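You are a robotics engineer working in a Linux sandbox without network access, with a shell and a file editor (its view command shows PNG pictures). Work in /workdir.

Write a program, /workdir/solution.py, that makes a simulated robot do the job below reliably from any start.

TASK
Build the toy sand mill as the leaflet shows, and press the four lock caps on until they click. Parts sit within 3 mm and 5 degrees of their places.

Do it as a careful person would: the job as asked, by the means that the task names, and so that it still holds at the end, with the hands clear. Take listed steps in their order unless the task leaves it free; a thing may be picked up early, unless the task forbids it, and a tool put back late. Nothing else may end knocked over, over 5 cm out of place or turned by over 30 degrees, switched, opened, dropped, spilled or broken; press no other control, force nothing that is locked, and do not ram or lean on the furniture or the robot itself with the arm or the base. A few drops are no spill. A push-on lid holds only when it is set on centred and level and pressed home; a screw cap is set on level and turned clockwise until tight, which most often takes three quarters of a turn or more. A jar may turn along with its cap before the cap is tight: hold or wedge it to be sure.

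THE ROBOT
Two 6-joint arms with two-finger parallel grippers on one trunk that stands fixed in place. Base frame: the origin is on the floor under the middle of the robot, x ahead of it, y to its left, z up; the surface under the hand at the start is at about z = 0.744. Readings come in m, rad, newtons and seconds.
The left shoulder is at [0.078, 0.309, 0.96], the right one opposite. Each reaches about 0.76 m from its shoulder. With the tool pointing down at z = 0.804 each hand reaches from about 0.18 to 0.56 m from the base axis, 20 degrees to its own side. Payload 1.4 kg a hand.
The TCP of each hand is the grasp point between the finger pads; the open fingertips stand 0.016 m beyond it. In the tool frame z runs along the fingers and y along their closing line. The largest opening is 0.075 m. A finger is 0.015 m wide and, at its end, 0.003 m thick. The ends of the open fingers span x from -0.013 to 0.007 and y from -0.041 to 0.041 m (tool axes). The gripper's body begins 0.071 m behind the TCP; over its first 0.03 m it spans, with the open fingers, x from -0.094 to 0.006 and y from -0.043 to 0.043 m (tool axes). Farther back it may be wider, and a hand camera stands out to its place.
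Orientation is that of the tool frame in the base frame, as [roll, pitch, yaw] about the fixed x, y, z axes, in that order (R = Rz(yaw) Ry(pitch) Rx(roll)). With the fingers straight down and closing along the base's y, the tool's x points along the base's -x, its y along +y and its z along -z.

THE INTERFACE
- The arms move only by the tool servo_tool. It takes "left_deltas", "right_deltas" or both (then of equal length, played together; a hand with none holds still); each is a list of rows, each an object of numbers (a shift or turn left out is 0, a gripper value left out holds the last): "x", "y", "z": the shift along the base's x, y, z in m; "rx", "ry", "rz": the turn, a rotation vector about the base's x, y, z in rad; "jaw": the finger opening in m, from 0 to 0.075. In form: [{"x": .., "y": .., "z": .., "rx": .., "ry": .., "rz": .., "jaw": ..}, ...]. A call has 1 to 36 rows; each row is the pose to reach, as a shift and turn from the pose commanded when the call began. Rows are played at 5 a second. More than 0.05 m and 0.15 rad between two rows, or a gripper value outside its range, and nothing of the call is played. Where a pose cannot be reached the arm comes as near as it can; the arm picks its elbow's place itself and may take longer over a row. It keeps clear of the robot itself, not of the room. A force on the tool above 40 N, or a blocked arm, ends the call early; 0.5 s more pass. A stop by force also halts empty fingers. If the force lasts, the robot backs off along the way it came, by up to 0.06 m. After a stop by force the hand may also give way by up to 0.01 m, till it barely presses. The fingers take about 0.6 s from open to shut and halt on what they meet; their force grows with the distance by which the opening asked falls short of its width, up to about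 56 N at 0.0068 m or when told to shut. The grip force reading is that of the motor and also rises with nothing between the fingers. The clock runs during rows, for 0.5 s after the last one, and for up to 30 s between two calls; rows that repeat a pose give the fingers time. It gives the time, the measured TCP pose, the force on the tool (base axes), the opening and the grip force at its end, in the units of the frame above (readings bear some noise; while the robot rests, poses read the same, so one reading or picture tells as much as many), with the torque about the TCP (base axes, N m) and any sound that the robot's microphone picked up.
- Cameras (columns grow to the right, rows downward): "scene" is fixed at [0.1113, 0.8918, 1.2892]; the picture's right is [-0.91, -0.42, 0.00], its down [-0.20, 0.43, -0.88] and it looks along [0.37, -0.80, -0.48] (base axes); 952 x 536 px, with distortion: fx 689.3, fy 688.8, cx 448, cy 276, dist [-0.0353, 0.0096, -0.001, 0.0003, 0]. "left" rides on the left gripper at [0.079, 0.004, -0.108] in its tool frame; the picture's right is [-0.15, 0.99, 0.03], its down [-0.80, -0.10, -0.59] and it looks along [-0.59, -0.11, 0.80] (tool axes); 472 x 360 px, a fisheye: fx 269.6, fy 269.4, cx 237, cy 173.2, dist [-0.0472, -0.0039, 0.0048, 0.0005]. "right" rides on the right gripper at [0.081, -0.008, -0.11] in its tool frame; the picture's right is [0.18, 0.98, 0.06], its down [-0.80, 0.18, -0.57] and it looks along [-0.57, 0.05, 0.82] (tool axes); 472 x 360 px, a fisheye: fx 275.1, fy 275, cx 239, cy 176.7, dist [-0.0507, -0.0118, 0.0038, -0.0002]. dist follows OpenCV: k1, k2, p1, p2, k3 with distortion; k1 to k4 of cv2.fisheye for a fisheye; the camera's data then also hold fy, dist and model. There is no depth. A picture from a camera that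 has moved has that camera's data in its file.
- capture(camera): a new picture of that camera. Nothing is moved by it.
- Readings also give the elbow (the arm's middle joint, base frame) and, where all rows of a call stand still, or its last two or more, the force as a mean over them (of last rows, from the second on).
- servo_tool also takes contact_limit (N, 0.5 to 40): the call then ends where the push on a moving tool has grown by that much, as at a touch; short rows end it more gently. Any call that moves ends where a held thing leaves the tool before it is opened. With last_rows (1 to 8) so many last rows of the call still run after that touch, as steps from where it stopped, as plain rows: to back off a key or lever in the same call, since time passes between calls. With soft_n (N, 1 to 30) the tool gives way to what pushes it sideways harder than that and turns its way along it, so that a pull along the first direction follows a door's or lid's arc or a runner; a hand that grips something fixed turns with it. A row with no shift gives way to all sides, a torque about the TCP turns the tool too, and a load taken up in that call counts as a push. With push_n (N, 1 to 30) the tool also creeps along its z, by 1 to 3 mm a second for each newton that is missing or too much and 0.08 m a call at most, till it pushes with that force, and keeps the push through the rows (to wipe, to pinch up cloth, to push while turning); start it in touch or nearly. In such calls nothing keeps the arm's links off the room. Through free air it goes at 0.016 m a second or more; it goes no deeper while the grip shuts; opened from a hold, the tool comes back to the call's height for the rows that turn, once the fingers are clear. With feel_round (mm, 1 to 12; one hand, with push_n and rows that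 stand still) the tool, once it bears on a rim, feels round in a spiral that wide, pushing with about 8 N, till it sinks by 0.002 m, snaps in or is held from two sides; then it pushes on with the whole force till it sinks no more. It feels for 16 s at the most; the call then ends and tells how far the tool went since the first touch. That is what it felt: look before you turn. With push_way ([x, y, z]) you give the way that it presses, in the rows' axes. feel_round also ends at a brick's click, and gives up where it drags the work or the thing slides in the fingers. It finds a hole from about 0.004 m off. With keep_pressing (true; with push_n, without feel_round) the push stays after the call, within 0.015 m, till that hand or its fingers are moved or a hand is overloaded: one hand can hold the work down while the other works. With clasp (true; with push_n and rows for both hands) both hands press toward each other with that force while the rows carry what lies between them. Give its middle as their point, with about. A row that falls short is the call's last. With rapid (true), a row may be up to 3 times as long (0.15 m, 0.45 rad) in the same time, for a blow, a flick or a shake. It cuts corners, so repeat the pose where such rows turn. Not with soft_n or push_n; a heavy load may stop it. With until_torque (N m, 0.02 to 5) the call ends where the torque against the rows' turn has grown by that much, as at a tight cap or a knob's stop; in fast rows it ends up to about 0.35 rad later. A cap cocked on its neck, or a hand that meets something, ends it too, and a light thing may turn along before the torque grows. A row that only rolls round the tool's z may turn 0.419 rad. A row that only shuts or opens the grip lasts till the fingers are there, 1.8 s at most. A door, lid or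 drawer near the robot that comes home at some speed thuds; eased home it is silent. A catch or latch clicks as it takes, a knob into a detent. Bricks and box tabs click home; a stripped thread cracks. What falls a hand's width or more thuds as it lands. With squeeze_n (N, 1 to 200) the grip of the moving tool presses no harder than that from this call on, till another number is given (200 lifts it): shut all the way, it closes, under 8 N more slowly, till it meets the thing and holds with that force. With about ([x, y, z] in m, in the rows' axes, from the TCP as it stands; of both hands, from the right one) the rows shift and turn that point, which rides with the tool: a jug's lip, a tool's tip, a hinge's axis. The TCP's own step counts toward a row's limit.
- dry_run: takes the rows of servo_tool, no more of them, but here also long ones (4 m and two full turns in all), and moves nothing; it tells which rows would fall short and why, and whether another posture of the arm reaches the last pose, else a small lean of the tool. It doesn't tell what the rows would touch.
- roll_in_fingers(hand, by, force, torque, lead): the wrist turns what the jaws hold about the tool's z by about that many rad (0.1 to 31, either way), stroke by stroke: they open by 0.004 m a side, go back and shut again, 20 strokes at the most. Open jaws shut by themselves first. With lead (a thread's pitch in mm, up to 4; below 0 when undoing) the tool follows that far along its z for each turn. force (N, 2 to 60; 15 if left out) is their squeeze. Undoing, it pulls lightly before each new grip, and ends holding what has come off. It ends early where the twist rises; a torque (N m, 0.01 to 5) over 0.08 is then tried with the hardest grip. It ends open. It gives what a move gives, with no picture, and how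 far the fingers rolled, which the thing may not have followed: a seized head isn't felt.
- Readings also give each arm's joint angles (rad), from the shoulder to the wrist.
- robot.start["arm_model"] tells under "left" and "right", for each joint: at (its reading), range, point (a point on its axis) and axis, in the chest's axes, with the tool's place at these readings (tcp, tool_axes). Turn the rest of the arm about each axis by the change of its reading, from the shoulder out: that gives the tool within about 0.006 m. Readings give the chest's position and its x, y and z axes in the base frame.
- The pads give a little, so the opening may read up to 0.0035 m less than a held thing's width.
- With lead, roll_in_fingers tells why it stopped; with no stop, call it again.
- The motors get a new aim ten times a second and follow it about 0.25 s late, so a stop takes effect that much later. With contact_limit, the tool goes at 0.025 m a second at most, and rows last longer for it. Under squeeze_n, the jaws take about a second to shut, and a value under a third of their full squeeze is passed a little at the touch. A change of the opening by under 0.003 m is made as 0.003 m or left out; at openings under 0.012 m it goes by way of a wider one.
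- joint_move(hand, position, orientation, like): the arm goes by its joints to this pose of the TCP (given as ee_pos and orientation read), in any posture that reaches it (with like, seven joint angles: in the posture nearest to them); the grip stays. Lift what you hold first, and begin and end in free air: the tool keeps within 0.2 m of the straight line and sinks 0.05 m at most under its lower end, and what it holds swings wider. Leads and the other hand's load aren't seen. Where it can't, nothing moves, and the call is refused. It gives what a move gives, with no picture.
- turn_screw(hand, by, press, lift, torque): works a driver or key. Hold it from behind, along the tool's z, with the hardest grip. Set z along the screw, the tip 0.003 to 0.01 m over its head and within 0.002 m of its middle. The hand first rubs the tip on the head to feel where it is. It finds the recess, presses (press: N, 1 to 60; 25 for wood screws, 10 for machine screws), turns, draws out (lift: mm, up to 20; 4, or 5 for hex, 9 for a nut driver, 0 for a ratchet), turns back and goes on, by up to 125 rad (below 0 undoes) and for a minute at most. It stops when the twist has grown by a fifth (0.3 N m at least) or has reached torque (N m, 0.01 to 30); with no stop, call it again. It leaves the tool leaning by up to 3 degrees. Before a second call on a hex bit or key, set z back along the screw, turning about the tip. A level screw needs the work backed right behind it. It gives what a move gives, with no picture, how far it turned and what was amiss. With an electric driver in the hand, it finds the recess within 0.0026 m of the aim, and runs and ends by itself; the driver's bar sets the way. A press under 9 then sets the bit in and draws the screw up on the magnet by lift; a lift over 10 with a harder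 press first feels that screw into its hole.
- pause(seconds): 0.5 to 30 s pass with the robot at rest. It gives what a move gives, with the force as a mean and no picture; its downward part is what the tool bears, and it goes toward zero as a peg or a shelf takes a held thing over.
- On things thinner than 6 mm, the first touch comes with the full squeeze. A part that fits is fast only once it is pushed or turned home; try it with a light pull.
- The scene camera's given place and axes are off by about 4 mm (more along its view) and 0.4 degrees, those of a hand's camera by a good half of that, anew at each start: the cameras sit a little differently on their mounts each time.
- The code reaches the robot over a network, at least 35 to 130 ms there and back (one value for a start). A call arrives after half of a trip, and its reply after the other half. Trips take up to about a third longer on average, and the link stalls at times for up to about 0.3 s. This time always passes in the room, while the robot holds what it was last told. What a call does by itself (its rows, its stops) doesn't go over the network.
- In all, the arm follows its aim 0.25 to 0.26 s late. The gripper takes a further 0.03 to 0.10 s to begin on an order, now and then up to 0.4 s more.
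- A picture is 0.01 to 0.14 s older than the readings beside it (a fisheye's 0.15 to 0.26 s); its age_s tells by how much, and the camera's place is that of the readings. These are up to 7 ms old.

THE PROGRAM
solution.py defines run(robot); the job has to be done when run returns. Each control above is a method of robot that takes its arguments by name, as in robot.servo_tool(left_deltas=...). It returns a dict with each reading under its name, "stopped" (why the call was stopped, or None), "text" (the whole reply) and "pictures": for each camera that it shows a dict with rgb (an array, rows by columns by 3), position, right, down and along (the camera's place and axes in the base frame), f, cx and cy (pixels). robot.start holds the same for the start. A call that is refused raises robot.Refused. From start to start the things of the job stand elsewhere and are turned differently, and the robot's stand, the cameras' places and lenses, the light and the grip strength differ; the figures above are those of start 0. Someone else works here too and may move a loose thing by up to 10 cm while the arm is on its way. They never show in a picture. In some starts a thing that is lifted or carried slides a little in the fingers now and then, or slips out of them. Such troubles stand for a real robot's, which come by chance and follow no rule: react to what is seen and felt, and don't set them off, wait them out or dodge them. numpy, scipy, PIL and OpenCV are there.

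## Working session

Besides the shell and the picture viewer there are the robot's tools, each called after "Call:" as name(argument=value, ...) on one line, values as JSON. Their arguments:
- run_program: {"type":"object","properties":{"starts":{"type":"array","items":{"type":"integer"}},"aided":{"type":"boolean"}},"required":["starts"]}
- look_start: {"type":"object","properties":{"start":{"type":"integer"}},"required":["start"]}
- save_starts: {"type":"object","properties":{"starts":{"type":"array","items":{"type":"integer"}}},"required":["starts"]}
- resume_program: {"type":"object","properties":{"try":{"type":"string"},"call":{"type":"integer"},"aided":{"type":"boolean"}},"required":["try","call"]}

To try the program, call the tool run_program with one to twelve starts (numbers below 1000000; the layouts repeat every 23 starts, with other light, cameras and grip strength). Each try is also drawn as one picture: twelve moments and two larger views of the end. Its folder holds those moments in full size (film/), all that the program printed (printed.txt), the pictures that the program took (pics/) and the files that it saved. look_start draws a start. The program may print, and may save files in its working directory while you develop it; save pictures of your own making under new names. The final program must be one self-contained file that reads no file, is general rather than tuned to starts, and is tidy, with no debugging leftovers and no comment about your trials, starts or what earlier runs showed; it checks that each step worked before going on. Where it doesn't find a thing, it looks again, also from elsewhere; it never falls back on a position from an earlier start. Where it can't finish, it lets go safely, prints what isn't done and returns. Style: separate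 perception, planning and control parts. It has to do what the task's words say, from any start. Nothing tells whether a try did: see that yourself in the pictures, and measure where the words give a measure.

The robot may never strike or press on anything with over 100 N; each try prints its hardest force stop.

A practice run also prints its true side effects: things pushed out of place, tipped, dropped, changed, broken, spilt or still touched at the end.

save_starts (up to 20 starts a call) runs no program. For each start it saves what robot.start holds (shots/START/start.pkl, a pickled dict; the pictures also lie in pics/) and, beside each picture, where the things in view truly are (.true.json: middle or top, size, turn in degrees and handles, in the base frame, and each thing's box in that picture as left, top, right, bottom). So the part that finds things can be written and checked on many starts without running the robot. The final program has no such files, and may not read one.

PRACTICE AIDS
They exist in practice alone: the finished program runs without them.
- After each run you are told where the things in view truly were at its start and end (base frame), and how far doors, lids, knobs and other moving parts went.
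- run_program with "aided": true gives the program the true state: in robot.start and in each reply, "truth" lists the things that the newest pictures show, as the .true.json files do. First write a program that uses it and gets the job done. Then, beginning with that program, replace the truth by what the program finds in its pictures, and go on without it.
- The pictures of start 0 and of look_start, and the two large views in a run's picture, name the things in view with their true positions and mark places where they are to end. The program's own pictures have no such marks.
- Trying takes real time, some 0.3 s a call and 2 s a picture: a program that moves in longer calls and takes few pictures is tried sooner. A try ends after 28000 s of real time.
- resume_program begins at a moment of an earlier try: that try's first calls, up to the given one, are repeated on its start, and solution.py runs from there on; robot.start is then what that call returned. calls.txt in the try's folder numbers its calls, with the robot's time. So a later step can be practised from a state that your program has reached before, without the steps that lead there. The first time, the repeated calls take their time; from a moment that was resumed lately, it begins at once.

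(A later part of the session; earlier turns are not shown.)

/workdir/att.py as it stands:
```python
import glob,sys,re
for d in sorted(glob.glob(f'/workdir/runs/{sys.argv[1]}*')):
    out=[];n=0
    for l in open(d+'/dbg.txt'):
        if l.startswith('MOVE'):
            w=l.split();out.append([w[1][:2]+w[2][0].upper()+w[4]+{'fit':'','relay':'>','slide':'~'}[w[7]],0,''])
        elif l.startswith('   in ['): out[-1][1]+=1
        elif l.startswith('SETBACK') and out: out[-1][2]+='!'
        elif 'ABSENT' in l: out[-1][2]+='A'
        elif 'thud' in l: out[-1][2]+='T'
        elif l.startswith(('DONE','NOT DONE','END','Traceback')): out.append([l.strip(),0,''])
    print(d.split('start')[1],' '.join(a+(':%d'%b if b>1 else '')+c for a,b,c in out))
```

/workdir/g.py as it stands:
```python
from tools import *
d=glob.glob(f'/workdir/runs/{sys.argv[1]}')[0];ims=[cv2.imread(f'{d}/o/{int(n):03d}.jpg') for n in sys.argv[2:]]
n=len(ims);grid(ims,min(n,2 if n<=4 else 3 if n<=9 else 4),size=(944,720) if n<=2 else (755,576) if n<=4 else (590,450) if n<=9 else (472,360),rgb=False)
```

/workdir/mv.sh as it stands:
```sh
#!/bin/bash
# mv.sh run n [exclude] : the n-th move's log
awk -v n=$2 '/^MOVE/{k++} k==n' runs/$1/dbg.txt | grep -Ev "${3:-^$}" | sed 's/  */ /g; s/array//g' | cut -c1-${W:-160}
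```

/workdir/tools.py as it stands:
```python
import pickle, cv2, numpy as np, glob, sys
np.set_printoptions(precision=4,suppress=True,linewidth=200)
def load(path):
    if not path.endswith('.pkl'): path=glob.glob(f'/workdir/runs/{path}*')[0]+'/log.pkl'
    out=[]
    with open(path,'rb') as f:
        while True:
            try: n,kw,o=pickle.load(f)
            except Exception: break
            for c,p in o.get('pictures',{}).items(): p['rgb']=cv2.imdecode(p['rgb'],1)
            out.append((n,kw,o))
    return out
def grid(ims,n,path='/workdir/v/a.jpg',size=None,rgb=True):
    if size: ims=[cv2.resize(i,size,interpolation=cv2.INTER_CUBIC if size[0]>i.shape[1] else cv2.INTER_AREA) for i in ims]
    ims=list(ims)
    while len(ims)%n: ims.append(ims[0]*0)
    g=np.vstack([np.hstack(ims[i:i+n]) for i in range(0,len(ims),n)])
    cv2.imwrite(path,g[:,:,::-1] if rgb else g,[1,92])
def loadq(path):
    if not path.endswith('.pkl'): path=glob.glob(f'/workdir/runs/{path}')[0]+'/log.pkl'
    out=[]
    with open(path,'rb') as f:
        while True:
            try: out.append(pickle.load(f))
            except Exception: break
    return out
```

Call:
run_program(starts=[150,155,156,157,158,159,160,161,162,163,164,165])

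```text
start 150: the program ran to its end; ended at 753 s after 388 calls; force stops 0; side effects: none; picture: runs/024_start150/film.png
truly, at the start (base frame, m): mill base middle [0.381, 0.071, 0.752], turned -166.0 degrees; short side frame middle [0.597, 0.304, 0.775], turned -84.0 degrees; short side frame middle [0.441, 0.301, 0.775], turned 90.0 degrees; big paddle wheel middle [0.603, -0.207, 0.774], turned 140.0 degrees; tall side frame middle [0.54, 0.222, 0.79], turned -169.0 degrees; tall side frame middle [0.543, 0.386, 0.79], turned 108.0 degrees; small paddle wheel middle [0.3, -0.165, 0.765], turned 34.0 degrees; top deck middle [0.429, -0.097, 0.75], turned -178.0 degrees; sand hopper middle [0.351, 0.354, 0.767], turned -125.0 degrees; hopper sieve middle [0.395, -0.276, 0.751], turned -85.0 degrees; lock cap middle [0.445, -0.219, 0.748], turned 146.0 degrees; lock cap middle [0.241, -0.241, 0.748], turned -35.0 degrees; lock cap middle [0.303, -0.245, 0.748], turned 133.0 degrees; lock cap middle [0.55, 0.013, 0.748], turned 34.0 degrees
truly, at the end (base frame, m): mill base middle [0.381, 0.071, 0.752], turned -166.0 degrees; short side frame middle [0.39, 0.037, 0.787], turned -166.0 degrees; short side frame middle [0.372, 0.106, 0.787], turned 14.0 degrees; big paddle wheel middle [0.382, 0.071, 0.793], turned -165.0 degrees; tall side frame middle [0.372, 0.106, 0.859], turned -165.0 degrees; tall side frame middle [0.39, 0.037, 0.859], turned -166.0 degrees; small paddle wheel middle [0.382, 0.071, 0.862], turned 15.0 degrees; top deck middle [0.38, 0.071, 0.905], turned -165.0 degrees; sand hopper middle [0.381, 0.071, 0.928], turned 166.0 degrees; hopper sieve middle [0.381, 0.071, 0.961], turned 21.0 degrees; lock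 cap middle [0.352, 0.027, 0.908], turned -163.0 degrees; lock cap middle [0.41, 0.116, 0.908], turned 61.0 degrees; lock cap middle [0.334, 0.096, 0.908], turned -100.0 degrees; lock cap middle [0.428, 0.047, 0.908], turned 15.0 degrees
The sand mill is built, and all four caps clicked.

start 155: the program ran to its end; ended at 810 s after 483 calls; force stops 0; side effects: none; picture: runs/024_start155/film.png
truly, at the start (base frame, m): mill base middle [0.476, 0.057, 0.761], turned -162.0 degrees; short side frame middle [0.65, 0.143, 0.782], turned -3.0 degrees; short side frame middle [0.632, 0.206, 0.782], turned 12.0 degrees; big paddle wheel middle [0.476, -0.134, 0.782], turned 117.0 degrees; tall side frame middle [0.441, 0.264, 0.796], turned -118.0 degrees; tall side frame middle [0.623, 0.317, 0.796], turned -48.0 degrees; small paddle wheel middle [0.544, 0.447, 0.773], turned -26.0 degrees; top deck middle [0.666, 0.009, 0.759], turned -43.0 degrees; sand hopper middle [0.649, -0.235, 0.775], turned 5.0 degrees; hopper sieve middle [0.4, -0.371, 0.76], turned -68.0 degrees; lock cap middle [0.371, -0.245, 0.756], turned 31.0 degrees; lock cap middle [0.456, -0.229, 0.756], turned 177.0 degrees; lock cap middle [0.529, -0.391, 0.756], turned 65.0 degrees; lock cap middle [0.759, -0.116, 0.756], turned 163.0 degrees
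truly, at the end (base frame, m): mill base middle [0.473, 0.058, 0.761], turned -163.0 degrees; short side frame middle [0.483, 0.026, 0.793], turned 17.0 degrees; short side frame middle [0.463, 0.091, 0.793], turned 17.0 degrees; big paddle wheel middle [0.473, 0.058, 0.8], turned -163.0 degrees; tall side frame middle [0.463, 0.091, 0.862], turned -163.0 degrees; tall side frame middle [0.483, 0.026, 0.862], turned 17.0 degrees; small paddle wheel middle [0.472, 0.059, 0.865], turned 17.0 degrees; top deck middle [0.473, 0.059, 0.905], turned 17.0 degrees; sand hopper middle [0.473, 0.059, 0.928], turned 40.0 degrees; hopper sieve middle [0.473, 0.059, 0.959], turned -75.0 degrees; lock cap middle [0.499, 0.102, 0.909], turned 79.0 degrees; lock cap middle [0.519, 0.037, 0.909], turned -179.0 degrees; lock cap middle [0.447, 0.015, 0.909], turned 91.0 degrees; lock cap middle [0.427, 0.08, 0.909], turned 162.0 degrees
The sand mill is built, and all four caps clicked.

start 156: the program ran to its end; ended at 913 s after 508 calls; force stops 0; side effects: none; picture: runs/024_start156/film.png
truly, at the start (base frame, m): mill base middle [0.535, 0.067, 0.748], turned -53.0 degrees; short side frame middle [0.63, 0.296, 0.77], turned 103.0 degrees; short side frame middle [0.491, 0.278, 0.77], turned -112.0 degrees; big paddle wheel middle [0.428, 0.394, 0.77], turned 106.0 degrees; tall side frame middle [0.711, 0.344, 0.784], turned -89.0 degrees; tall side frame middle [0.342, 0.245, 0.784], turned 108.0 degrees; small paddle wheel middle [0.654, -0.259, 0.761], turned -43.0 degrees; top deck middle [0.504, -0.165, 0.747], turned 169.0 degrees; sand hopper middle [0.352, -0.17, 0.762], turned 149.0 degrees; hopper sieve middle [0.518, -0.324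, 0.747], turned 90.0 degrees; lock cap middle [0.398, -0.249, 0.744], turned -148.0 degrees; lock cap middle [0.63, -0.135, 0.744], turned 16.0 degrees; lock cap middle [0.302, 0.087, 0.744], turned 73.0 degrees; lock cap middle [0.398, 0.171, 0.744], turned 110.0 degrees
truly, at the end (base frame, m): mill base middle [0.535, 0.067, 0.748], turned -53.0 degrees; short side frame middle [0.562, 0.088, 0.781], turned 127.0 degrees; short side frame middle [0.508, 0.047, 0.781], turned 127.0 degrees; big paddle wheel middle [0.535, 0.067, 0.787], turned 127.0 degrees; tall side frame middle [0.562, 0.088, 0.849], turned -53.0 degrees; tall side frame middle [0.509, 0.047, 0.849], turned 128.0 degrees; small paddle wheel middle [0.536, 0.067, 0.852], turned 127.0 degrees; top deck middle [0.535, 0.068, 0.893], turned 127.0 degrees; sand hopper middle [0.535, 0.067, 0.915], turned -176.0 degrees; hopper sieve middle [0.535, 0.067, 0.946], turned 130.0 degrees; lock cap middle [0.532, 0.017, 0.896], turned -178.0 degrees; lock cap middle [0.585, 0.058, 0.896], turned 39.0 degrees; lock cap middle [0.539, 0.118, 0.896], turned 121.0 degrees; lock cap middle [0.486, 0.077, 0.896], turned 84.0 degrees
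Setback: the lock cap doesn't get to its seat
The sand mill is built, and all four caps clicked.

start 157: the program ran to its end; ended at 948 s after 579 calls; force stops 0; side effects: none; picture: runs/024_start157/film.png
truly, at the start (base frame, m): mill base middle [0.483, 0.114, 0.761], turned -93.0 degrees; short side frame middle [0.494, -0.024, 0.783], turned 164.0 degrees; short side frame middle [0.625, 0.17, 0.783], turned -76.0 degrees; big paddle wheel middle [0.323, 0.204, 0.782], turned -75.0 degrees; tall side frame middle [0.485, 0.287, 0.796], turned -110.0 degrees; tall side frame middle [0.596, 0.372, 0.796], turned -49.0 degrees; small paddle wheel middle [0.707, 0.337, 0.774], turned 114.0 degrees; top deck middle [0.318, 0.044, 0.759], turned -103.0 degrees; sand hopper middle [0.659, -0.211, 0.775], turned -101.0 degrees; hopper sieve middle [0.415, -0.294, 0.76], turned 23.0 degrees; lock cap middle [0.587, -0.074, 0.757], turned -114.0 degrees; lock cap middle [0.584, -0.204, 0.757], turned 75.0 degrees; lock cap middle [0.296, -0.326, 0.757], turned -20.0 degrees; lock cap middle [0.444, -0.227, 0.757], turned 74.0 degrees
truly, at the end (base frame, m): mill base middle [0.484, 0.112, 0.761], turned -94.0 degrees; short side frame middle [0.45, 0.114, 0.794], turned 86.0 degrees; short side frame middle [0.517, 0.11, 0.794], turned -93.0 degrees; big paddle wheel middle [0.484, 0.111, 0.8], turned -93.0 degrees; tall side frame middle [0.45, 0.113, 0.861], turned 86.0 degrees; tall side frame middle [0.517, 0.11, 0.861], turned -93.0 degrees; small paddle wheel middle [0.485, 0.112, 0.864], turned 87.0 degrees; top deck middle [0.484, 0.112, 0.904], turned -93.0 degrees; sand hopper middle [0.484, 0.112, 0.926], turned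 -69.0 degrees; hopper sieve middle [0.484, 0.112, 0.957], turned 106.0 degrees; lock cap middle [0.515, 0.072, 0.908], turned -101.0 degrees; lock cap middle [0.519, 0.147, 0.908], turned 155.0 degrees; lock cap middle [0.452, 0.15, 0.907], turned 3.0 degrees; lock cap middle [0.448, 0.076, 0.907], turned 106.0 degrees
Setback: the big paddle wheel doesn't go in
Setback: the sand hopper has shifted in the fingers
The sand mill is built, and all four caps clicked.

start 158: the program ran to its end; ended at 668 s after 362 calls; force stops 0; side effects: none; picture: runs/024_start158/film.png
truly, at the start (base frame, m): mill base middle [0.397, 0.023, 0.75], turned 84.0 degrees; short side frame middle [0.524, 0.238, 0.773], turned -179.0 degrees; short side frame middle [0.613, 0.236, 0.773], turned -81.0 degrees; big paddle wheel middle [0.543, -0.071, 0.772], turned 59.0 degrees; tall side frame middle [0.662, 0.085, 0.787], turned 94.0 degrees; tall side frame middle [0.426, 0.199, 0.787], turned -43.0 degrees; small paddle wheel middle [0.515, 0.397, 0.763], turned 154.0 degrees; top deck middle [0.585, -0.221, 0.748], turned -149.0 degrees; sand hopper middle [0.39, -0.172, 0.765], turned -112.0 degrees; hopper sieve middle [0.403, -0.276, 0.749], turned 116.0 degrees; lock cap middle [0.692, -0.234, 0.745], turned 6.0 degrees; lock cap middle [0.598, -0.417, 0.745], turned -27.0 degrees; lock cap middle [0.311, -0.071, 0.745], turned 138.0 degrees; lock cap middle [0.346, -0.362, 0.745], turned -169.0 degrees
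truly, at the end (base frame, m): mill base middle [0.398, 0.023, 0.75], turned 84.0 degrees; short side frame middle [0.362, 0.026, 0.784], turned 84.0 degrees; short side frame middle [0.433, 0.019, 0.784], turned -96.0 degrees; big paddle wheel middle [0.399, 0.022, 0.791], turned 84.0 degrees; tall side frame middle [0.433, 0.019, 0.857], turned 84.0 degrees; tall side frame middle [0.362, 0.025, 0.857], turned -96.0 degrees; small paddle wheel middle [0.399, 0.022, 0.86], turned 85.0 degrees; top deck middle [0.397, 0.022, 0.902], turned -96.0 degrees; sand hopper middle [0.397, 0.022, 0.926], turned -98.0 degrees; hopper sieve middle [0.397, 0.022, 0.959], turned 157.0 degrees; lock cap middle [0.358, -0.014, 0.906], turned 22.0 degrees; lock cap middle [0.366, 0.065, 0.906], turned 69.0 degrees; lock cap middle [0.429, -0.021, 0.906], turned 133.0 degrees; lock cap middle [0.437, 0.058, 0.906], turned -35.0 degrees
The sand mill is built, and all four caps clicked.

start 159: the program ran to its end; ended at 758 s after 424 calls; force stops 0; side effects: none; picture: runs/024_start159/film.png
truly, at the start (base frame, m): mill base middle [0.422, 0.058, 0.761], turned -135.0 degrees; short side frame middle [0.397, 0.236, 0.782], turned 46.0 degrees; short side frame middle [0.614, 0.414, 0.782], turned 159.0 degrees; big paddle wheel middle [0.397, 0.396, 0.782], turned -123.0 degrees; tall side frame middle [0.331, 0.267, 0.796], turned -114.0 degrees; tall side frame middle [0.483, 0.227, 0.796], turned -92.0 degrees; small paddle wheel middle [0.544, -0.313, 0.773], turned -89.0 degrees; top deck middle [0.624, 0.077, 0.759], turned -86.0 degrees; sand hopper middle [0.578, -0.062, 0.775], turned -44.0 degrees; hopper sieve middle [0.413,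 -0.11, 0.76], turned 176.0 degrees; lock cap middle [0.372, -0.319, 0.756], turned -173.0 degrees; lock cap middle [0.496, -0.238, 0.756], turned 164.0 degrees; lock cap middle [0.373, -0.199, 0.756], turned -46.0 degrees; lock cap middle [0.264, -0.286, 0.756], turned -155.0 degrees
truly, at the end (base frame, m): mill base middle [0.422, 0.058, 0.761], turned -135.0 degrees; short side frame middle [0.399, 0.081, 0.793], turned 45.0 degrees; short side frame middle [0.446, 0.034, 0.793], turned -135.0 degrees; big paddle wheel middle [0.423, 0.058, 0.799], turned -135.0 degrees; tall side frame middle [0.446, 0.034, 0.861], turned -135.0 degrees; tall side frame middle [0.399, 0.081, 0.861], turned 45.0 degrees; small paddle wheel middle [0.422, 0.058, 0.863], turned -135.0 degrees; top deck middle [0.422, 0.057, 0.903], turned -135.0 degrees; sand hopper middle [0.422, 0.058, 0.926], turned -29.0 degrees; hopper sieve middle [0.423, 0.058, 0.956], turned 173.0 degrees; lock cap middle [0.42, 0.007, 0.907], turned -86.0 degrees; lock cap middle [0.373, 0.055, 0.907], turned -133.0 degrees; lock cap middle [0.472, 0.06, 0.907], turned -37.0 degrees; lock cap middle [0.425, 0.108, 0.907], turned -125.0 degrees
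Setback: the small paddle wheel has moved
Setback: the small paddle wheel has shifted in the fingers
The sand mill is built, and all four caps clicked.

start 160: the program ran to its end; ended at 780 s after 443 calls; force stops 0; side effects: none; picture: runs/024_start160/film.png
truly, at the start (base frame, m): mill base middle [0.335, 0.112, 0.744], turned 173.0 degrees; short side frame middle [0.471, 0.276, 0.766], turned 97.0 degrees; short side frame middle [0.403, 0.438, 0.766], turned 80.0 degrees; big paddle wheel middle [0.545, -0.393, 0.766], turned -11.0 degrees; tall side frame middle [0.393, 0.274, 0.781], turned -92.0 degrees; tall side frame middle [0.538, 0.035, 0.781], turned 51.0 degrees; small paddle wheel middle [0.518, 0.468, 0.757], turned -112.0 degrees; top deck middle [0.567, -0.195, 0.742], turned -11.0 degrees; sand hopper middle [0.416, -0.145, 0.759], turned 92.0 degrees; hopper sieve middle [0.333, -0.431, 0.743], turned 48.0 degrees; lock cap middle [0.501, -0.272, 0.74], turned 17.0 degrees; lock cap middle [0.31, -0.154, 0.74], turned 102.0 degrees; lock cap middle [0.322, -0.054, 0.74], turned 156.0 degrees; lock cap middle [0.306, 0.01, 0.74], turned 135.0 degrees
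truly, at the end (base frame, m): mill base middle [0.335, 0.112, 0.744], turned 173.0 degrees; short side frame middle [0.331, 0.077, 0.778], turned 173.0 degrees; short side frame middle [0.34, 0.146, 0.778], turned -7.0 degrees; big paddle wheel middle [0.336, 0.111, 0.785], turned -7.0 degrees; tall side frame middle [0.331, 0.077, 0.849], turned -7.0 degrees; tall side frame middle [0.339, 0.146, 0.849], turned -7.0 degrees; small paddle wheel middle [0.336, 0.113, 0.852], turned 173.0 degrees; top deck middle [0.335, 0.111, 0.894], turned -7.0 degrees; sand hopper middle [0.335, 0.112, 0.917], turned 130.0 degrees; hopper sieve middle [0.336, 0.112, 0.949], turned -146.0 degrees; lock cap middle [0.301, 0.151, 0.898], turned 79.0 degrees; lock cap middle [0.378, 0.142, 0.898], turned 154.0 degrees; lock cap middle [0.292, 0.082, 0.898], turned 101.0 degrees; lock cap middle [0.37, 0.072, 0.898], turned 150.0 degrees
Setback: the hopper sieve doesn't seem to sit right
The sand mill is built, and all four caps clicked.

start 161: the program ran to its end; ended at 770 s after 396 calls; force stops 0; side effects: none; picture: runs/024_start161/film.png
truly, at the start (base frame, m): mill base middle [0.445, 0.115, 0.756], turned 86.0 degrees; short side frame middle [0.636, 0.216, 0.778], turned -39.0 degrees; short side frame middle [0.557, 0.429, 0.778], turned -177.0 degrees; big paddle wheel middle [0.702, -0.279, 0.778], turned 176.0 degrees; tall side frame middle [0.481, 0.292, 0.793], turned -94.0 degrees; tall side frame middle [0.552, 0.32, 0.793], turned -105.0 degrees; small paddle wheel middle [0.325, 0.208, 0.769], turned 13.0 degrees; top deck middle [0.515, -0.144, 0.755], turned -50.0 degrees; sand hopper middle [0.347, 0.348, 0.771], turned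 26.0 degrees; hopper sieve middle [0.485, -0.26, 0.755], turned -42.0 degrees; lock cap middle [0.365, -0.206, 0.752], turned 38.0 degrees; lock cap middle [0.385, -0.132, 0.752], turned -153.0 degrees; lock cap middle [0.603, -0.322, 0.752], turned 87.0 degrees; lock cap middle [0.347, 0.054, 0.752], turned 90.0 degrees
truly, at the end (base frame, m): mill base middle [0.444, 0.115, 0.756], turned 86.0 degrees; short side frame middle [0.479, 0.113, 0.79], turned -94.0 degrees; short side frame middle [0.41, 0.118, 0.79], turned 86.0 degrees; big paddle wheel middle [0.445, 0.116, 0.796], turned -94.0 degrees; tall side frame middle [0.479, 0.113, 0.86], turned 86.0 degrees; tall side frame middle [0.41, 0.118, 0.86], turned 86.0 degrees; small paddle wheel middle [0.443, 0.115, 0.862], turned -94.0 degrees; top deck middle [0.444, 0.115, 0.904], turned -94.0 degrees; sand hopper middle [0.445, 0.116, 0.927], turned -47.0 degrees; hopper sieve middle [0.445, 0.116, 0.958], turned 10.0 degrees; lock cap middle [0.413, 0.156, 0.907], turned 132.0 degrees; lock cap middle [0.407, 0.079, 0.907], turned -172.0 degrees; lock cap middle [0.476, 0.075, 0.907], turned 103.0 degrees; lock cap middle [0.481, 0.151, 0.907], turned 66.0 degrees
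Setback: the lock cap isn't where it was
The sand mill is built, and all four caps clicked.

start 162: the program ran to its end; ended at 952 s after 503 calls; force stops 0; side effects: none; picture: runs/024_start162/film.png
truly, at the start (base frame, m): mill base middle [0.482, -0.018, 0.75], turned 172.0 degrees; short side frame middle [0.517, 0.129, 0.772], turned -113.0 degrees; short side frame middle [0.581, 0.14, 0.772], turned -97.0 degrees; big paddle wheel middle [0.64, -0.13, 0.772], turned 72.0 degrees; tall side frame middle [0.492, 0.388, 0.787], turned -108.0 degrees; tall side frame middle [0.458, 0.2, 0.787], turned -56.0 degrees; small paddle wheel middle [0.702, 0.321, 0.763], turned 114.0 degrees; top deck middle [0.399, -0.439, 0.749], turned -56.0 degrees; sand hopper middle [0.713, -0.493, 0.765], turned -105.0 degrees; hopper sieve middle [0.407, -0.312, 0.75], turned 137.0 degrees; lock cap middle [0.356, -0.277, 0.746], turned -159.0 degrees; lock cap middle [0.533, -0.157, 0.746], turned -63.0 degrees; lock cap middle [0.512, -0.434, 0.746], turned -87.0 degrees; lock cap middle [0.546, -0.294, 0.746], turned -46.0 degrees
truly, at the end (base frame, m): mill base middle [0.483, -0.018, 0.75], turned 172.0 degrees; short side frame middle [0.487, 0.016, 0.784], turned 172.0 degrees; short side frame middle [0.478, -0.052, 0.784], turned 172.0 degrees; big paddle wheel middle [0.483, -0.018, 0.79], turned -8.0 degrees; tall side frame middle [0.478, -0.052, 0.853], turned 172.0 degrees; tall side frame middle [0.487, 0.016, 0.853], turned -8.0 degrees; small paddle wheel middle [0.483, -0.017, 0.856], turned -7.0 degrees; top deck middle [0.482, -0.018, 0.897], turned -8.0 degrees; sand hopper middle [0.482, -0.018, 0.919],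 turned -59.0 degrees; hopper sieve middle [0.481, -0.018, 0.951], turned 112.0 degrees; lock cap middle [0.525, 0.011, 0.9], turned -67.0 degrees; lock cap middle [0.449, 0.021, 0.9], turned -57.0 degrees; lock cap middle [0.44, -0.047, 0.9], turned -63.0 degrees; lock cap middle [0.516, -0.057, 0.9], turned -16.0 degrees
Setback: the top deck isn't where it was
Setback: no way is seen to fit a top deck
The sand mill is built, and all four caps clicked.

start 163: the program ran to its end; ended at 661 s after 215 calls; force stops 0; side effects: none; picture: runs/024_start163/film.png
truly, at the start (base frame, m): mill base middle [0.564, 0.124, 0.748], turned -64.0 degrees; short side frame middle [0.552, 0.365, 0.771], turned 81.0 degrees; short side frame middle [0.658, 0.406, 0.771], turned -107.0 degrees; big paddle wheel middle [0.331, -0.16, 0.771], turned -75.0 degrees; tall side frame middle [0.473, 0.367, 0.785], turned -59.0 degrees; tall side frame middle [0.304, 0.343, 0.785], turned 52.0 degrees; small paddle wheel middle [0.387, 0.201, 0.762], turned -14.0 degrees; top deck middle [0.529, -0.191, 0.747], turned 130.0 degrees; sand hopper middle [0.41, 0.482, 0.763], turned 97.0 degrees; hopper sieve middle [0.364, -0.026, 0.747], turned 163.0 degrees; lock cap middle [0.666, -0.074, 0.744], turned -110.0 degrees; lock cap middle [0.521, -0.096, 0.744], turned -17.0 degrees; lock cap middle [0.394, 0.033, 0.744], turned -109.0 degrees; lock cap middle [0.369, 0.069, 0.744], turned 83.0 degrees
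truly, at the end (base frame, m): mill base middle [0.565, 0.124, 0.748], turned -64.0 degrees; short side frame middle [0.533, 0.108, 0.783], turned -64.0 degrees; short side frame middle [0.596, 0.14, 0.783], turned -64.0 degrees; big paddle wheel middle [0.331, -0.16, 0.771], turned -75.0 degrees; tall side frame middle [0.473, 0.367, 0.785], turned -59.0 degrees; tall side frame middle [0.304, 0.343, 0.785], turned 52.0 degrees; small paddle wheel middle [0.387, 0.201, 0.762], turned -14.0 degrees; top deck middle [0.529, -0.191, 0.747], turned 130.0 degrees; sand hopper middle [0.41, 0.482, 0.763], turned 97.0 degrees; hopper sieve middle [0.364, -0.026, 0.747], turned 163.0 degrees; lock cap middle [0.666, -0.074, 0.744], turned -110.0 degrees; lock cap middle [0.521, -0.096, 0.744], turned -17.0 degrees; lock cap middle [0.394, 0.033, 0.744], turned -109.0 degrees; lock cap middle [0.369, 0.069, 0.744], turned 83.0 degrees
Setback: the right arm falls short
Setback: no way is seen to fit a big paddle wheel
Setback: no way is seen to fit a big paddle wheel
Setback: no way is seen to fit a big paddle wheel
Setback: no way is seen to fit a big paddle wheel
Setback: no way is seen to fit a big paddle wheel
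Setback: no way is seen to fit a big paddle wheel
Setback: no way is seen to fit a big paddle wheel
Setback: no way is seen to fit a big paddle wheel
Setback: no way is seen to fit a big paddle wheel
Setback: no way is seen to fit a big paddle wheel
Not fitted: big paddle wheel, tall side frame, tall side frame, small paddle wheel, top deck, lock cap, lock cap, lock cap, lock cap, sand hopper, hopper sieve

start 164: the program ran to its end; ended at 777 s after 464 calls; force stops 0; side effects: none; picture: runs/024_start164/film.png
truly, at the start (base frame, m): mill base middle [0.451, 0.073, 0.758], turned -79.0 degrees; short side frame middle [0.595, 0.223, 0.781], turned 10.0 degrees; short side frame middle [0.472, 0.27, 0.781], turned -94.0 degrees; big paddle wheel middle [0.36, -0.291, 0.78], turned 81.0 degrees; tall side frame middle [0.434, 0.299, 0.795], turned -98.0 degrees; tall side frame middle [0.497, 0.503, 0.795], turned -172.0 degrees; small paddle wheel middle [0.488, -0.335, 0.771], turned -164.0 degrees; top deck middle [0.487, -0.114, 0.756], turned -45.0 degrees; sand hopper middle [0.336, 0.256, 0.773], turned 23.0 degrees; hopper sieve middle [0.303, -0.1, 0.757], turned 22.0 degrees; lock cap middle [0.255, 0.098, 0.754], turned 51.0 degrees; lock cap middle [0.301, -0.227, 0.754], turned 147.0 degrees; lock cap middle [0.286, 0.007, 0.754], turned -34.0 degrees; lock cap middle [0.268, -0.284, 0.754], turned 4.0 degrees
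truly, at the end (base frame, m): mill base middle [0.451, 0.074, 0.758], turned -79.0 degrees; short side frame middle [0.416, 0.067, 0.792], turned -79.0 degrees; short side frame middle [0.486, 0.081, 0.792], turned -79.0 degrees; big paddle wheel middle [0.45, 0.073, 0.799], turned 101.0 degrees; tall side frame middle [0.486, 0.081, 0.864], turned 101.0 degrees; tall side frame middle [0.416, 0.067, 0.864], turned 101.0 degrees; small paddle wheel middle [0.451, 0.073, 0.867], turned 101.0 degrees; top deck middle [0.451, 0.073, 0.909], turned -79.0 degrees; sand hopper middle [0.45, 0.074, 0.933], turned 42.0 degrees; hopper sieve middle [0.45, 0.074, 0.965], turned 49.0 degrees; lock cap middle [0.478, 0.119, 0.913], turned 175.0 degrees; lock cap middle [0.494, 0.042, 0.913], turned 135.0 degrees; lock cap middle [0.424, 0.028, 0.913], turned -31.0 degrees; lock cap middle [0.409, 0.105, 0.913], turned 84.0 degrees
The sand mill is built, and all four caps clicked.

start 165: the program ran to its end; ended at 723 s after 390 calls; force stops 0; side effects: none; picture: runs/024_start165/film.png
truly, at the start (base frame, m): mill base middle [0.535, 0.224, 0.762], turned -175.0 degrees; short side frame middle [0.531, 0.437, 0.784], turned -56.0 degrees; short side frame middle [0.281, 0.247, 0.784], turned -21.0 degrees; big paddle wheel middle [0.232, 0.501, 0.784], turned -25.0 degrees; tall side frame middle [0.452, 0.602, 0.798], turned 90.0 degrees; tall side frame middle [0.315, 0.463, 0.798], turned -58.0 degrees; small paddle wheel middle [0.42, 0.488, 0.775], turned -66.0 degrees; top deck middle [0.616, -0.013, 0.76], turned 137.0 degrees; sand hopper middle [0.266, -0.141, 0.776], turned -131.0 degrees; hopper sieve middle [0.398, 0.013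, 0.761], turned -65.0 degrees; lock cap middle [0.435, -0.272, 0.758], turned -35.0 degrees; lock cap middle [0.358, 0.175, 0.758], turned 102.0 degrees; lock cap middle [0.279, -0.031, 0.758], turned 144.0 degrees; lock cap middle [0.346, 0.112, 0.758], turned 16.0 degrees
truly, at the end (base frame, m): mill base middle [0.535, 0.224, 0.762], turned -175.0 degrees; short side frame middle [0.531, 0.258, 0.795], turned 5.0 degrees; short side frame middle [0.538, 0.19, 0.795], turned 5.0 degrees; big paddle wheel middle [0.535, 0.224, 0.802], turned 6.0 degrees; tall side frame middle [0.531, 0.258, 0.865], turned 5.0 degrees; tall side frame middle [0.537, 0.19, 0.865], turned -175.0 degrees; small paddle wheel middle [0.535, 0.224, 0.867], turned -175.0 degrees; top deck middle [0.533, 0.224, 0.908], turned -175.0 degrees; sand hopper middle [0.535, 0.224, 0.931], turned -25.0 degrees; hopper sieve middle [0.534, 0.224, 0.962], turned -15.0 degrees; lock cap middle [0.493, 0.255, 0.912], turned 13.0 degrees; lock cap middle [0.499, 0.186, 0.912], turned 111.0 degrees; lock cap middle [0.569, 0.261, 0.912], turned -137.0 degrees; lock cap middle [0.575, 0.193, 0.912], turned 21.0 degrees
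Setback: stopped in row 7 (left hand): the held thing left the tool; the commanded pose is now the measured one
The sand mill is built, and all four caps clicked.
```

```bash
cd /workdir && python3 att.py 024; ./mv.sh 024_start163 3 | head -70; echo; grep -n "MOVE deck" -A32 runs/024_start162/dbg.txt | cut -c1-170 | head -80
```

```text
150 shL20 shL20 biR30 taL20 taL20 smR20 deR20 caL30 caR20 caL30 caR20 hoL20 siR30 DONE [] [] END wall 946 cpu 48
155 caR0~ shL30 shL38 biR20 taL20 taL30> taL20 smL20 deR50:2 caL38 caR30 caR38:2 caR50 hoR38 siR38 DONE [] [] END wall 1158 cpu 68
156 shL20:2 shL30 biL20 taL20 taL45 smR38> smL20 deR38 caL20 caL30 caR45! caR48> caL38 caR38 hoL30 siR45 DONE [] [] END wall 1226 cpu 67
157 shL20 shL30 biL10:6! biL8> biL20:2 taL20 taL20 smL38> smL20 deL20 caR30 caR20> caL20 caR38 caR0> caL20 hoR45! hoR44 siR20> siL20 DONE [] [] END wall 1446 cpu 81
158 shL10 shL30 biR20 taL20 taL38 smL20 deR20 caR30 caR30 caR38 caR38 hoR20 siR20 DONE [] [] END wall 904 cpu 61
159 shL20 shL30 biL10:2 taL20 taL20 smR20! smR-0! smR2> smR20 deL38 caR20 caL30 caR20 caL38 hoR30 siL20 DONE [] [] END wall 1039 cpu 57
160 shL20 shL10 biR20:2 taL20 taL20 smL20 deR20 caL20 caL30 caR30 caR38 hoR30 siR30! siL10 DONE [] [] END wall 1063 cpu 66
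161 shL20 shL20 biR38 taL20 taL20 smL10 deR38:2 caL20 caL30! caR38 caL38 caL38 hoL20 siR38 DONE [] [] END wall 1030 cpu 71
162 shL30 shL30 biR50> biR20 taL20 taL20 smL38> smR20 deR30!! deR30 caR30 caR30 caR20 caR30 hoR51 siR30 DONE [] [] END wall 1283 cpu 102
163 shL10A shL38!!!!!!!!!! NOT DONE ['big paddle wheel', 'tall side frame', 'tall side frame', 'small paddle wheel', 'top deck', 'lock cap', 'lock cap', 'lock cap', 'lock cap', 'sand hopper', 'hopper sieve'] [] END wall 660 cpu 151
164 shL20 shL20 biR30:3 taL20 taL20 smR20> smL20 deR30 caL20 caL30 caL20 caL38 hoL20 siL20 DONE [] [] END wall 1105 cpu 56
165 shL20 shL10 biL10 taL20 taL20 smL20 deL38 caL30 caL30 caL20 caR20> caL20 hoL30! hoL30 siL30 DONE [] [] END wall 999 cpu 69

190:MOVE deck right tilt 30 width 47 fit cost 0.3 [ 398.6 -439.4  740.4] -> [483.2 -20.1 887.9] call 224 wall 486 cpu 33
191-      pic 94 right deck 182/0.98
192-      regain deck lost  0.00 -> 0.00 [ 15.9 -57.3   1.4   3.    1.4 394. ]
193-      pic 95 right deck 175/0.00
194-SETBACK the top deck isn't where it was
195-   looking for deck [ 398.6 -439.4  750.7] 0.13
196-      pic 96 right deck 0/0.00
197-      pic 97 scene deck 0/0.00
198-      pic 98 right deck 0/0.00
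199-      pic 99 scene deck 0/0.00
200-   examined deck False [ 398.6 -439.4  750.7] lean 0 []
201-   looking for deck [482.9 -20.3 822.3] 0.16
202-      pic 100 right deck 0/0.00
203-      pic 101 scene deck 34/0.71
204-      pic 102 right deck 0/0.00
205-      pic 103 scene deck 34/0.71
206-   examined deck True [ 553.5 -114.4  930. ] lean 84 []
207-   looking for deck [ 553.5 -114.4  930. ] 0.1333156408326064
208-      pic 104 right deck 0/0.00
209-      pic 105 scene deck 32/0.97
210-      pic 106 right deck 0/0.00
211-      pic 107 scene deck 32/0.97
212-   examined deck True [ 692.7 -171.1  880.3] lean 114 []
213-SETBACK no way is seen to fit a top deck
214-   looking for deck [ 692.7 -171.1  880.3] 0.13
215-      pic 108 right deck 0/0.00
216-      pic 109 scene deck 0/0.00
217-      pic 110 right deck 0/0.00
218-      pic 111 scene deck 0/0.00
219-   examined deck False [ 692.7 -171.1  880.4] lean 114 []
220-   looking for deck [483.  -20.4 822.3] 0.16
221-      pic 112 right deck 0/0.00
222-      pic 113 scene deck 0/0.00
--
244:MOVE deck right tilt 30 width 47 fit cost 0.4 [ 402.7 -531.   740.6] -> [483.  -20.5 888. ] call 300 wall 695 cpu 76
245-      pic 132 right deck 183/0.98
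246-      pic 133 right deck 168/0.83
247-   seen [ 1.3  0.1  0.  -0.6 -3.1 -1.5]
248-   gap 45.0 of 46.7
249-      regain deck   0.84 -> 0.84 [-0.   0.  -0.1  2.8 -0.6 -1.1]
250-      pic 134 right deck 178/0.84
251-      pic 135 scene deck 116/0.64
252-   in hand [ 0.4  0.1 -0.3  4.7  2.4  1.4] gap 45.0
253-      regain deck   0.79 -> 0.84 [  0.6  -1.4  -4.   54.2 -17.3  11.1]
254-      pic 136 right deck 178/0.79 base 16/0.90 tall 56/0.79 tall 30/0.87
255-      pic 137 scene deck 29/0.70 base 68/1.00 tall 44/0.91 tall 81/0.94
256-     settle [-1.  -1.2 -0.9 -4.   0.7 -0.4]
257-     settle [-0.8 -0.6 -0.9 -1.8 -0.6 -4.2]
258-     settle [ 0.  -0.1  0.4  0.3 -4.  -3.2]
259-      regain deck   0.83 -> 0.86 [  0.5  -1.3  -3.7  50.8 -16.5  10.3]
260-      pic 138 right deck 178/0.83 base 15/0.93 tall 48/0.78 tall 24/0.96
261-      pic 139 scene deck 29/0.61 base 68/1.00 tall 29/0.93 tall 76/0.93
262-   seen [-0.4 -0.2  0.3 -0.9 -3.5 -3.7]
263-   in [-0.  -0.2 -1.1 -2.6 -1.3 -3.2] [2.3 1.1 0.8]
264-   push 4 [-0.   0.  -0.6 -0.3  0.  -1.9] [0.1 0.8 3.8]
265-      pic 140 right deck 171/0.94 base 10/0.99 tall 48/0.90 tall 29/0.93
266-      pic 141 scene deck 32/0.95 base 68/1.00 tall 29/1.00 tall 80/0.93
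267-   RESULT [-0.2 -0.2 -0.  -4.2 -2.3  2.7] [0.5 0.1 0.3]
268-MOVE cap right tilt 30 width 18 fit cost 1.1 [ 532.2 -158.9  740.6] -> [450.   18.6 894.4] call 323 wall 751 cpu 82
269-      pic 142 right cap 33/1.00
270-      pic 143 right cap 38/1.00
271-   seen [ 1.4 -1.  -2.1 -1.8 -2.6  3.3]
272-     settle [ 0.3 -0.3  0.8  0.5  0.1  4. ]
273-   gap 16.7 of 18.0
274-      pic 144 right cap 26/1.00
275-      pic 145 scene cap 7/0.79
276-   in hand [ -0.1  -0.   -0.5   1.4 -20.   -2.9] gap 16.7
```

```bash
cd /workdir && sed -n '/^class Foreman/,$p' src/e_plan.py; grep -n "^def \|^class " src/e_plan.py
```

```text
class Foreman:
    """Chooses the next move: what has to be done ahead for later steps first, then the leaflet's next step."""

    BASE_SHIFT, BASE_TURN, TOO_HARD = 0.035, math.radians(22), 3.6

    def __init__(self, world, seats, spots):
        self.world, self.seats, self.spots = world, seats, spots
        self.helped, self.base_origin = collections.Counter(), None

    def next_move(self, seat, regrip):
        """Of the parts for a seat, those that have fallen or lie on the mill come first: they may be in the way."""
        world, scene = self.world, self.world.scene()
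        held = [part for part, _ in scene if part.holder in HANDS]
        move = None if held else self.base_move() or self.early_move()
        planners = [Planner(world, part, scene) for part in held or self.loose()
                    if part.kind == seat.kind and self.helped[part] < 12]
        for group in ([planner for planner in planners if planner.astray], planners):
            move = move or cheapest(planner.to_seat(seat.actual(world), self.spots, regrip) if held or planner.upright
                                    else planner.right(self.spots) for planner in group)
        if move is not None:
            self.helped[move.part] += move.action != "fit"
        return move

    def loose(self):
        return [part for part in self.world.known() if not part.built]

    def future(self, base):
        """The steps to come with the base at this pose: each one's part, goal and the mill as it stands by then."""
        world, loose = self.world, self.loose()
        carry = base @ inverse(world.where(world.base))
        mill = [(part, carry @ T) for part, T in world.scene() if part.built]
        for seat in self.seats:
            part = next((part for part in loose if part.kind == seat.kind), None)
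            if seat.part is None and part is not None:
                loose.remove(part)
                yield part, carry @ seat.nominal(world), mill
                mill = mill + [(part, carry @ seat.nominal(world))]

    def base_move(self):
        """Slide the bare base a little if some seat is hard or impossible to reach."""
        world, base = self.world, self.world.base
        if any(part.holder is base for part in world.known()) or self.helped[base] >= 3:
            return None

        def hardest(T):
            return max(min([ending[0] for ending in Planner(world, part, mill).endings(goal)], default=99)
                       for part, goal, mill in self.future(T))

        origin = self.base_origin = world.where(base) if self.base_origin is None else self.base_origin
        now, planner, moves = hardest(world.where(base)), Planner(world, base, world.scene()), []
        for hand, share, turn in itertools.product(HANDS, (1, 0), (-1, 0, 1)) if now > self.TOO_HARD else ():
            way = unit((world.arms[hand].kin.origin - origin[:3, 3]) * [1, 1, 0])
            goal = moved(origin, np.r_[way * share * self.BASE_SHIFT, EZ * turn * self.BASE_TURN])
            move = planner.slide(goal, planner.options, HANDS)
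            moves.append(move and move._replace(cost=hardest(goal) + 0.1 * move.cost))
        return cheapest(move for move in moves if move and move.cost < now - 1)

    def early_move(self):
        """Fetch a part that couldn't be taken when its turn comes."""
        steps = list(self.future(self.world.where(self.world.base)))
        for index, (part, _, mill) in enumerate(steps):
            waiting = [(other, self.world.where(other)) for other, _, _ in steps[index:] if other.kind != part.kind]
            if not Planner(self.world, part, mill + waiting).picks(1):
                move = self.fetch(part, steps, self.spots, 2)
                if move is not None and self.helped[move.part] < 8:
                    return move
        return None

    def fetch(self, part, steps, spots, depth):
        """Bring a part to a handy place, or else take away something that is in the way of that."""
        world, scene = self.world, self.world.scene()
        goal, mill = next((goal, mill) for other, goal, mill in steps if other is part)
        planner, alone = Planner(world, part, scene), Planner(world, part, steps[0][2])
        if planner.picks(1):
            if not planner.upright:
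                return planner.right(spots)
            return Planner(world, part, scene + mill).relay(planner.picks(4), Planner(world, part, mill).endings(goal), spots)
        wish = cheapest(Move(cost, part, hand, hold, alone.T, "relay") for cost, hand, hold, _ in alone.picks(1))
        if wish is None and planner.drag():
            return planner.drag()
        wish = wish or alone.drag()
        if wish is None or not depth:
            return None
        lane = np.linspace(alone.T[:2, 3], world.arms[wish.hand].kin.origin[:2], 30)[:12]
        spots = spots[cKDTree(lane).query(spots[:, :2])[0] > 0.12]
        for other, _, _ in steps:
            obstacle = Obstacles(world, [(other, world.where(other))])
            room = min(min(obstacle.room(wish.hand, shifted(T @ wish.hold.T, 0.004 * EZ), wish.hold.opening(PICK_SLACK)),
                           obstacle.distance(part.shape, T, world.scale) - 0.006) for T in (alone.T, wish.goal))
            move = self.fetch(other, steps, spots, depth - 1) if other is not part and room <= 0.002 else None
            if move is not None:
                return move
        return None
7:class Seat:
52:def leaflet(base):
76:class Obstacles:
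116:def joint_line(a, b, step=0.07):
120:def route(world, hand, goal, opening):
157:def viewpoints(world, spot, distance, parked, openly):
186:class Hold(collections.namedtuple("Hold", "T width cost way seated room", defaults=[PICK_SLACK])):
194:def handles(kind, up):
225:def tool_turn(line, up, tilt):
232:def holds(kind, up, scale):
253:def hooks(kind, up, away, scale):
272:class Planner:
475:def cheapest(moves):
479:class Foreman:
```

```bash
cd /workdir && sed -n '14,120p' runs/024_start163/dbg.txt | grep -v settle | cut -c1-220; sed -n '76,184p' src/e_plan.py
```

```text
missing ['big', 'deck'] scale 1.0146
   looking for big [ -0.   0. 738.] 0.13
   examined big True [ 331.  -163.5  772.4] lean 0 []
      !! 32 ["right hand out of reach, approached as far as the arm can: row 31 (row 31: the arm would meet the robot's body; short by 0.008 m and 0.035 rad)"]
SETBACK the right arm falls short
   looking for deck [ -0.    0.  748.8] 0.13
   examined deck True [ 530.6 -191.5  748.8] lean 0 []
   looking for deck [ 530.6 -191.5  748.8] 0.1333156408326064
      pic 14 right deck 159/0.68
      pic 15 scene deck 85/0.99
      pic 16 right deck 160/0.97
      pic 17 scene deck 85/0.99
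   examined deck True [ 529.6 -192.3  749. ] lean 0 []
MOVE short left tilt 10 width 10 fit cost 1.7 [552.6 361.8 738.3] -> [533.4 106.4 749.9] call 39 wall 133 cpu 25
      pic 18 left short 152/0.94
      pic 19 left short 174/0.93
   seen [ 1.3 -0.9 -0.4 -1.7 -6.4  3. ]
   gap 9.0 of 9.6
      regain short   0.81 -> 0.81 [ 0.   0.  -0.1 -0.1 -0.7 -0.5]
      pic 20 left short 123/0.81
      pic 21 scene short 31/0.90
   in hand [-0.2  0.2 -1.6  1.9 -2.4 -6.1] gap 9.0
      regain short  BETTER 0.68 -> 0.94 [ -1.3  -0.8   1.8   7.8 -47.5  12.1]
      pic 22 left short 109/0.94 base 111/1.00
      pic 23 scene short 58/0.96 base 83/0.99
      pic 24 left short 108/0.94 base 130/0.96
      pic 25 scene short 60/0.92 base 79/0.99
   ABSENT big
   seen [-0.9  0.5 -0.9  0.3 -1.1 -4.7]
   in [  0.1  -0.7   0.4  -5.6 -16.5  -6.5] [-4.7  3.   1.2]
   push 5 [  0.   -0.2  -1.6  -5.6 -16.3  -6.3] [-5.9  2.6 -0.2]
      pic 26 left short 136/0.93 base 126/1.00
      pic 27 scene short 72/0.99 base 72/0.99
   RESULT [-0.6  0.2  0.4  7.4  8.5 -1.8] [0.6 0.4 0.6]
   looking for big [ 331.6 -161.4  772.6] 0.13
      pic 28 left big 0/0.00
      pic 29 scene big 0/0.00
      pic 30 left big 0/0.00
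      pic 31 scene big 0/0.00
   examined big False [ 331.6 -161.4  772.6] lean 0 []
   looking for big [549.2 113.4 768.3] 0.16
      pic 32 left big 0/0.00
      pic 33 scene big 0/0.00
      pic 34 left big 0/0.00
      pic 35 scene big 0/0.00
   examined big False [549.2 113.4 768.4] lean 0 []
      pic 36 left 
   looking for big [ 330.7 -163.5  773.1] 0.09840568008178022
      pic 37 left big 0/0.00
      pic 38 scene big 0/0.00
      pic 39 left big 0/0.00
      pic 40 scene big 0/0.00
   examined big False [ 330.7 -163.5  773.1] lean 0 []
      pic 41 right 
      pic 42 right 
      pic 43 right 
      pic 44 right 
      pic 45 right 
      pic 46 right 
      pic 47 left 
      pic 48 left 
      pic 49 left 
      pic 50 left 
      pic 51 right 
      pic 52 right 
      pic 53 right 
      pic 54 left 
      pic 55 left 
      pic 56 left 
      pic 57 left 
MOVE short left tilt 38 width 19 fit cost 4.2 [657.5 401.6 738.9] -> [596.3 136.3 750.4] call 127 wall 401 cpu 87
      pic 58 left short 227/0.98
      pic 59 left short 280/0.94
   seen [-0.7  0.1 -5.3  2.5 11.3  0.2]
   gap 18.2 of 18.8
      pic 60 left short 274/0.93
      pic 61 scene short 31/0.98
   in hand [-0.9 -0.  -2.1 -7.5  7.1 -7.7] gap 18.2
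      pic 62 left short 273/0.94 base 105/1.00
      pic 63 scene short 71/0.94 base 71/1.00
      pic 64 left short 261/0.89 base 83/1.00
      pic 65 scene short 57/0.88 base 67/1.00
   seen [-0.5 -0.5  1.2 11.1 -2.2 -7.9]
   in [  0.7  -0.7   0.2   5.9 -13.7  -7.2] [-3.3  1.6  0.6]
   push 5 [  0.7  -0.4  -0.2   5.2 -13.5  -7. ] [0.2 0.1 2. ]
      pic 66 left short 237/0.95 base 55/1.00
      pic 67 scene short 53/0.97 base 65/1.00
   RESULT [-0.6  0.3  0.3  3.5  7.5  8.5] [0.7 0.3 0.6]
   looking for big [ 331.6 -161.4  772.7] 0.13
      pic 68 left big 0/0.00
      pic 69 scene big 0/0.00
      pic 70 left big 0/0.00
      pic 71 scene big 0/0.00
   examined big False [ 331.6 -161.4  772.7] lean 0 []
   looking for big [564.9 121.4 774.3] 0.16
      pic 72 left big 0/0.00
      pic 73 scene big 0/0.00
class Obstacles:
    """The table, the beam that carries the arms and some parts at given poses, as points."""

    FAR = 0.03
    BEAM = MM * np.array([(x, y, z) for y in range(-BEAM_HALF, BEAM_HALF + 1, 10)
                          for x, z in [(BEAM_FRONT, z) for z in range(BEAM_FOOT, BEAM_TOP, 20)]
                          + [(x, BEAM_TOP) for x in range(BEAM_FRONT, 50, -20)]])

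    def __init__(self, world, scene):
        self.world, self.table = world, world.table_height
        self.points = np.vstack([self.BEAM] + [apply(T, part.shape.skin * world.scale) for part, T in scene])
        self.tree = cKDTree(self.points)

    def distance(self, shape, T, scale=1.0):
        near = self.tree.query_ball_point(apply(T, shape.centre * scale), shape.radius * scale + self.FAR)
        local = apply(inverse(T), self.points[near]) / scale
        local = local[((local > shape.low - self.FAR) & (local < shape.high + self.FAR)).all(1)]
        return min(shape.distance(local).min() * scale, self.FAR) if len(local) else self.FAR

    def height(self, shape, T, scale=1.0):
        return (shape.corners @ T[2, :3]).min() * scale + T[2, 3] - self.table

    def finger_room(self, tool, opening):
        return min(self.distance(SHAPES["finger+"], tool @ pose(EY * opening / 2)),
                   self.distance(SHAPES["finger-"], tool @ pose(-EY * opening / 2)))

    def finger_height(self, tool, opening):
        return min(self.height(SHAPES["finger+"], tool @ pose(EY * opening / 2)),
                   self.height(SHAPES["finger-"], tool @ pose(-EY * opening / 2)))

    def room(self, hand, tool, opening, q=None):
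        """The least distance between the arm and the obstacles; its bulky bodies count as 4 mm nearer."""
        arm = self.world.arms[hand]
        q = arm.true_joints(tool) if q is None else q
        carry = tool @ inverse(arm.kin.forward(q))
        bodies = [("palm", tool), ("bracket", tool)] + [(kind, carry @ T) for kind, T in arm.kin.limbs(q)[1:]]
        bulk = min(min(self.distance(SHAPES[kind], T) - 0.004, self.height(SHAPES[kind], T)) for kind, T in bodies)
        return min(bulk, self.finger_room(tool, opening))


def joint_line(a, b, step=0.07):
    return list(np.linspace(a, b, int(np.abs((b - a) * [1, 1, 1, 0.7, 0.6, 0.5]).max() / step) + 2)[1:])


def route(world, hand, goal, opening):
    """Joint angles along a way to the goal's joint angles: up, across and down, as low as is safe.
    With a load, the way up slopes toward the goal where there is room."""
    arm, start = world.arms[hand], world.postures[hand].joints
    obstacles = Obstacles(world, [(part, T) for part, T in world.scene() if part.holder != hand])
    load = [(part.shape, part.node.guess().T) for part in world.known() if part.holder == hand]

    def room(q):
        tool = arm.tool(q).T
        rooms = [obstacles.room(hand, tool, opening, q), tool[2, 3] - (0.02 if load else 0.11) - obstacles.table]
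        for shape, T in load:
            rooms += [obstacles.distance(shape, tool @ T, world.scale), obstacles.height(shape, tool @ T, world.scale)]
        return min(rooms)

    def rise(q, height):
        way, T = [q], arm.kin.forward(q)
        while T[2, 3] < height - 0.01:
            T = shifted(T, 0.02 * EZ)
            way.append(arm.kin.nearest(T))
        return way

    options = []
    lowest = min(arm.kin.forward(q)[2, 3] for q in (start, goal))
    for height in np.arange(lowest, max(lowest, obstacles.table + 0.36) + 0.01, 0.04):
        up, down = rise(start, height), rise(goal, height)[::-1]
        across = joint_line(up[-1], down[0])
        options.append((min(room(q) for q in [up[-1]] + across), up, across, down))
        if options[-1][0] > TRAVEL_ROOM:
            break
    _, up, across, down = max(options, key=lambda option: option[0])
    for i, j in itertools.product(range(0, len(up) - 2, 2), range(len(across) - 1, 0, -3)) if load else ():
        slope = joint_line(up[i], across[j])
        if all(room(q) > TRAVEL_ROOM for q in slope[:1] + slope[::-1]):
            return up[1:i + 1] + slope + across[j + 1:] + down[1:]
    return up[1:] + across + down[1:]


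def viewpoints(world, spot, distance, parked, openly):
    """Up to two hands with tool poses from which their cameras see a spot from near by and from different sides,
    and if it is to be seen openly, rather with nothing in between."""
    obstacles, views = Obstacles(world, world.scene()), []
    for hand, swing, tilt, extra in itertools.product(HANDS, (-0.9, -0.45, 0, 0.45, 0.9), (-0.3, 0, 0.25, 0.5, 0.75),
                                                      (0, 0.05, 0.12, 0.22)):
        arm = world.arms[hand]
        x, y, _ = spot - arm.kin.origin
        turn = rot(EZ * (math.atan2(y, x) + swing)) @ rot(EY * (math.pi - tilt))
        T = pose(spot - turn @ [-0.03, 0, distance + extra], turn)
        if (T[0, 3] > 0.2 and T[2, 3] > obstacles.table + min(distance, 0.12) and arm.slack(T) > 0.15
                and obstacles.room(hand, T, WIDEST) > 0.024):
            sight = np.linspace(spot, (T @ arm.mount.guess().T)[:3, 3], 60)[8:]
            blocked = openly and obstacles.tree.query(sight)[0].min() < 0.008
            views.append((6 * extra + abs(tilt - 0.3) + 0.5 * (hand in parked) + 2 * blocked, hand, T, turn @ [-0.4, 0, 0.9]))
    pairs = itertools.combinations(views, 2)
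    return [view[1:3] for view in min(pairs, key=lambda p: p[0][0] + p[1][0] + p[0][3] @ p[1][3], default=views)]


# ======================================================================================
# Planning: how to hold a part, and where to take it
# ======================================================================================

PICK_SLACK, RELEASE_SLACK, WIDEST, PAD_GIVE = 0.02, 0.011, 0.075, 0.001
TILTS = np.radians([-45, -37, -30, -22, -12, 0, 10, 20, 30, 38, 45, 50, 55, 60, 64, 68, 72, 76, 80])
Handle = collections.namedtuple("Handle", "point axis is_round width overlap cost skews room", defaults=[(0,), PICK_SLACK])
Move = collections.namedtuple("Move", "cost part hand hold goal action")
```

```bash
cd /workdir && python3 g.py 024_start163 1 9 10 22 28 30 37 41 42
```

```text
(no output)
```

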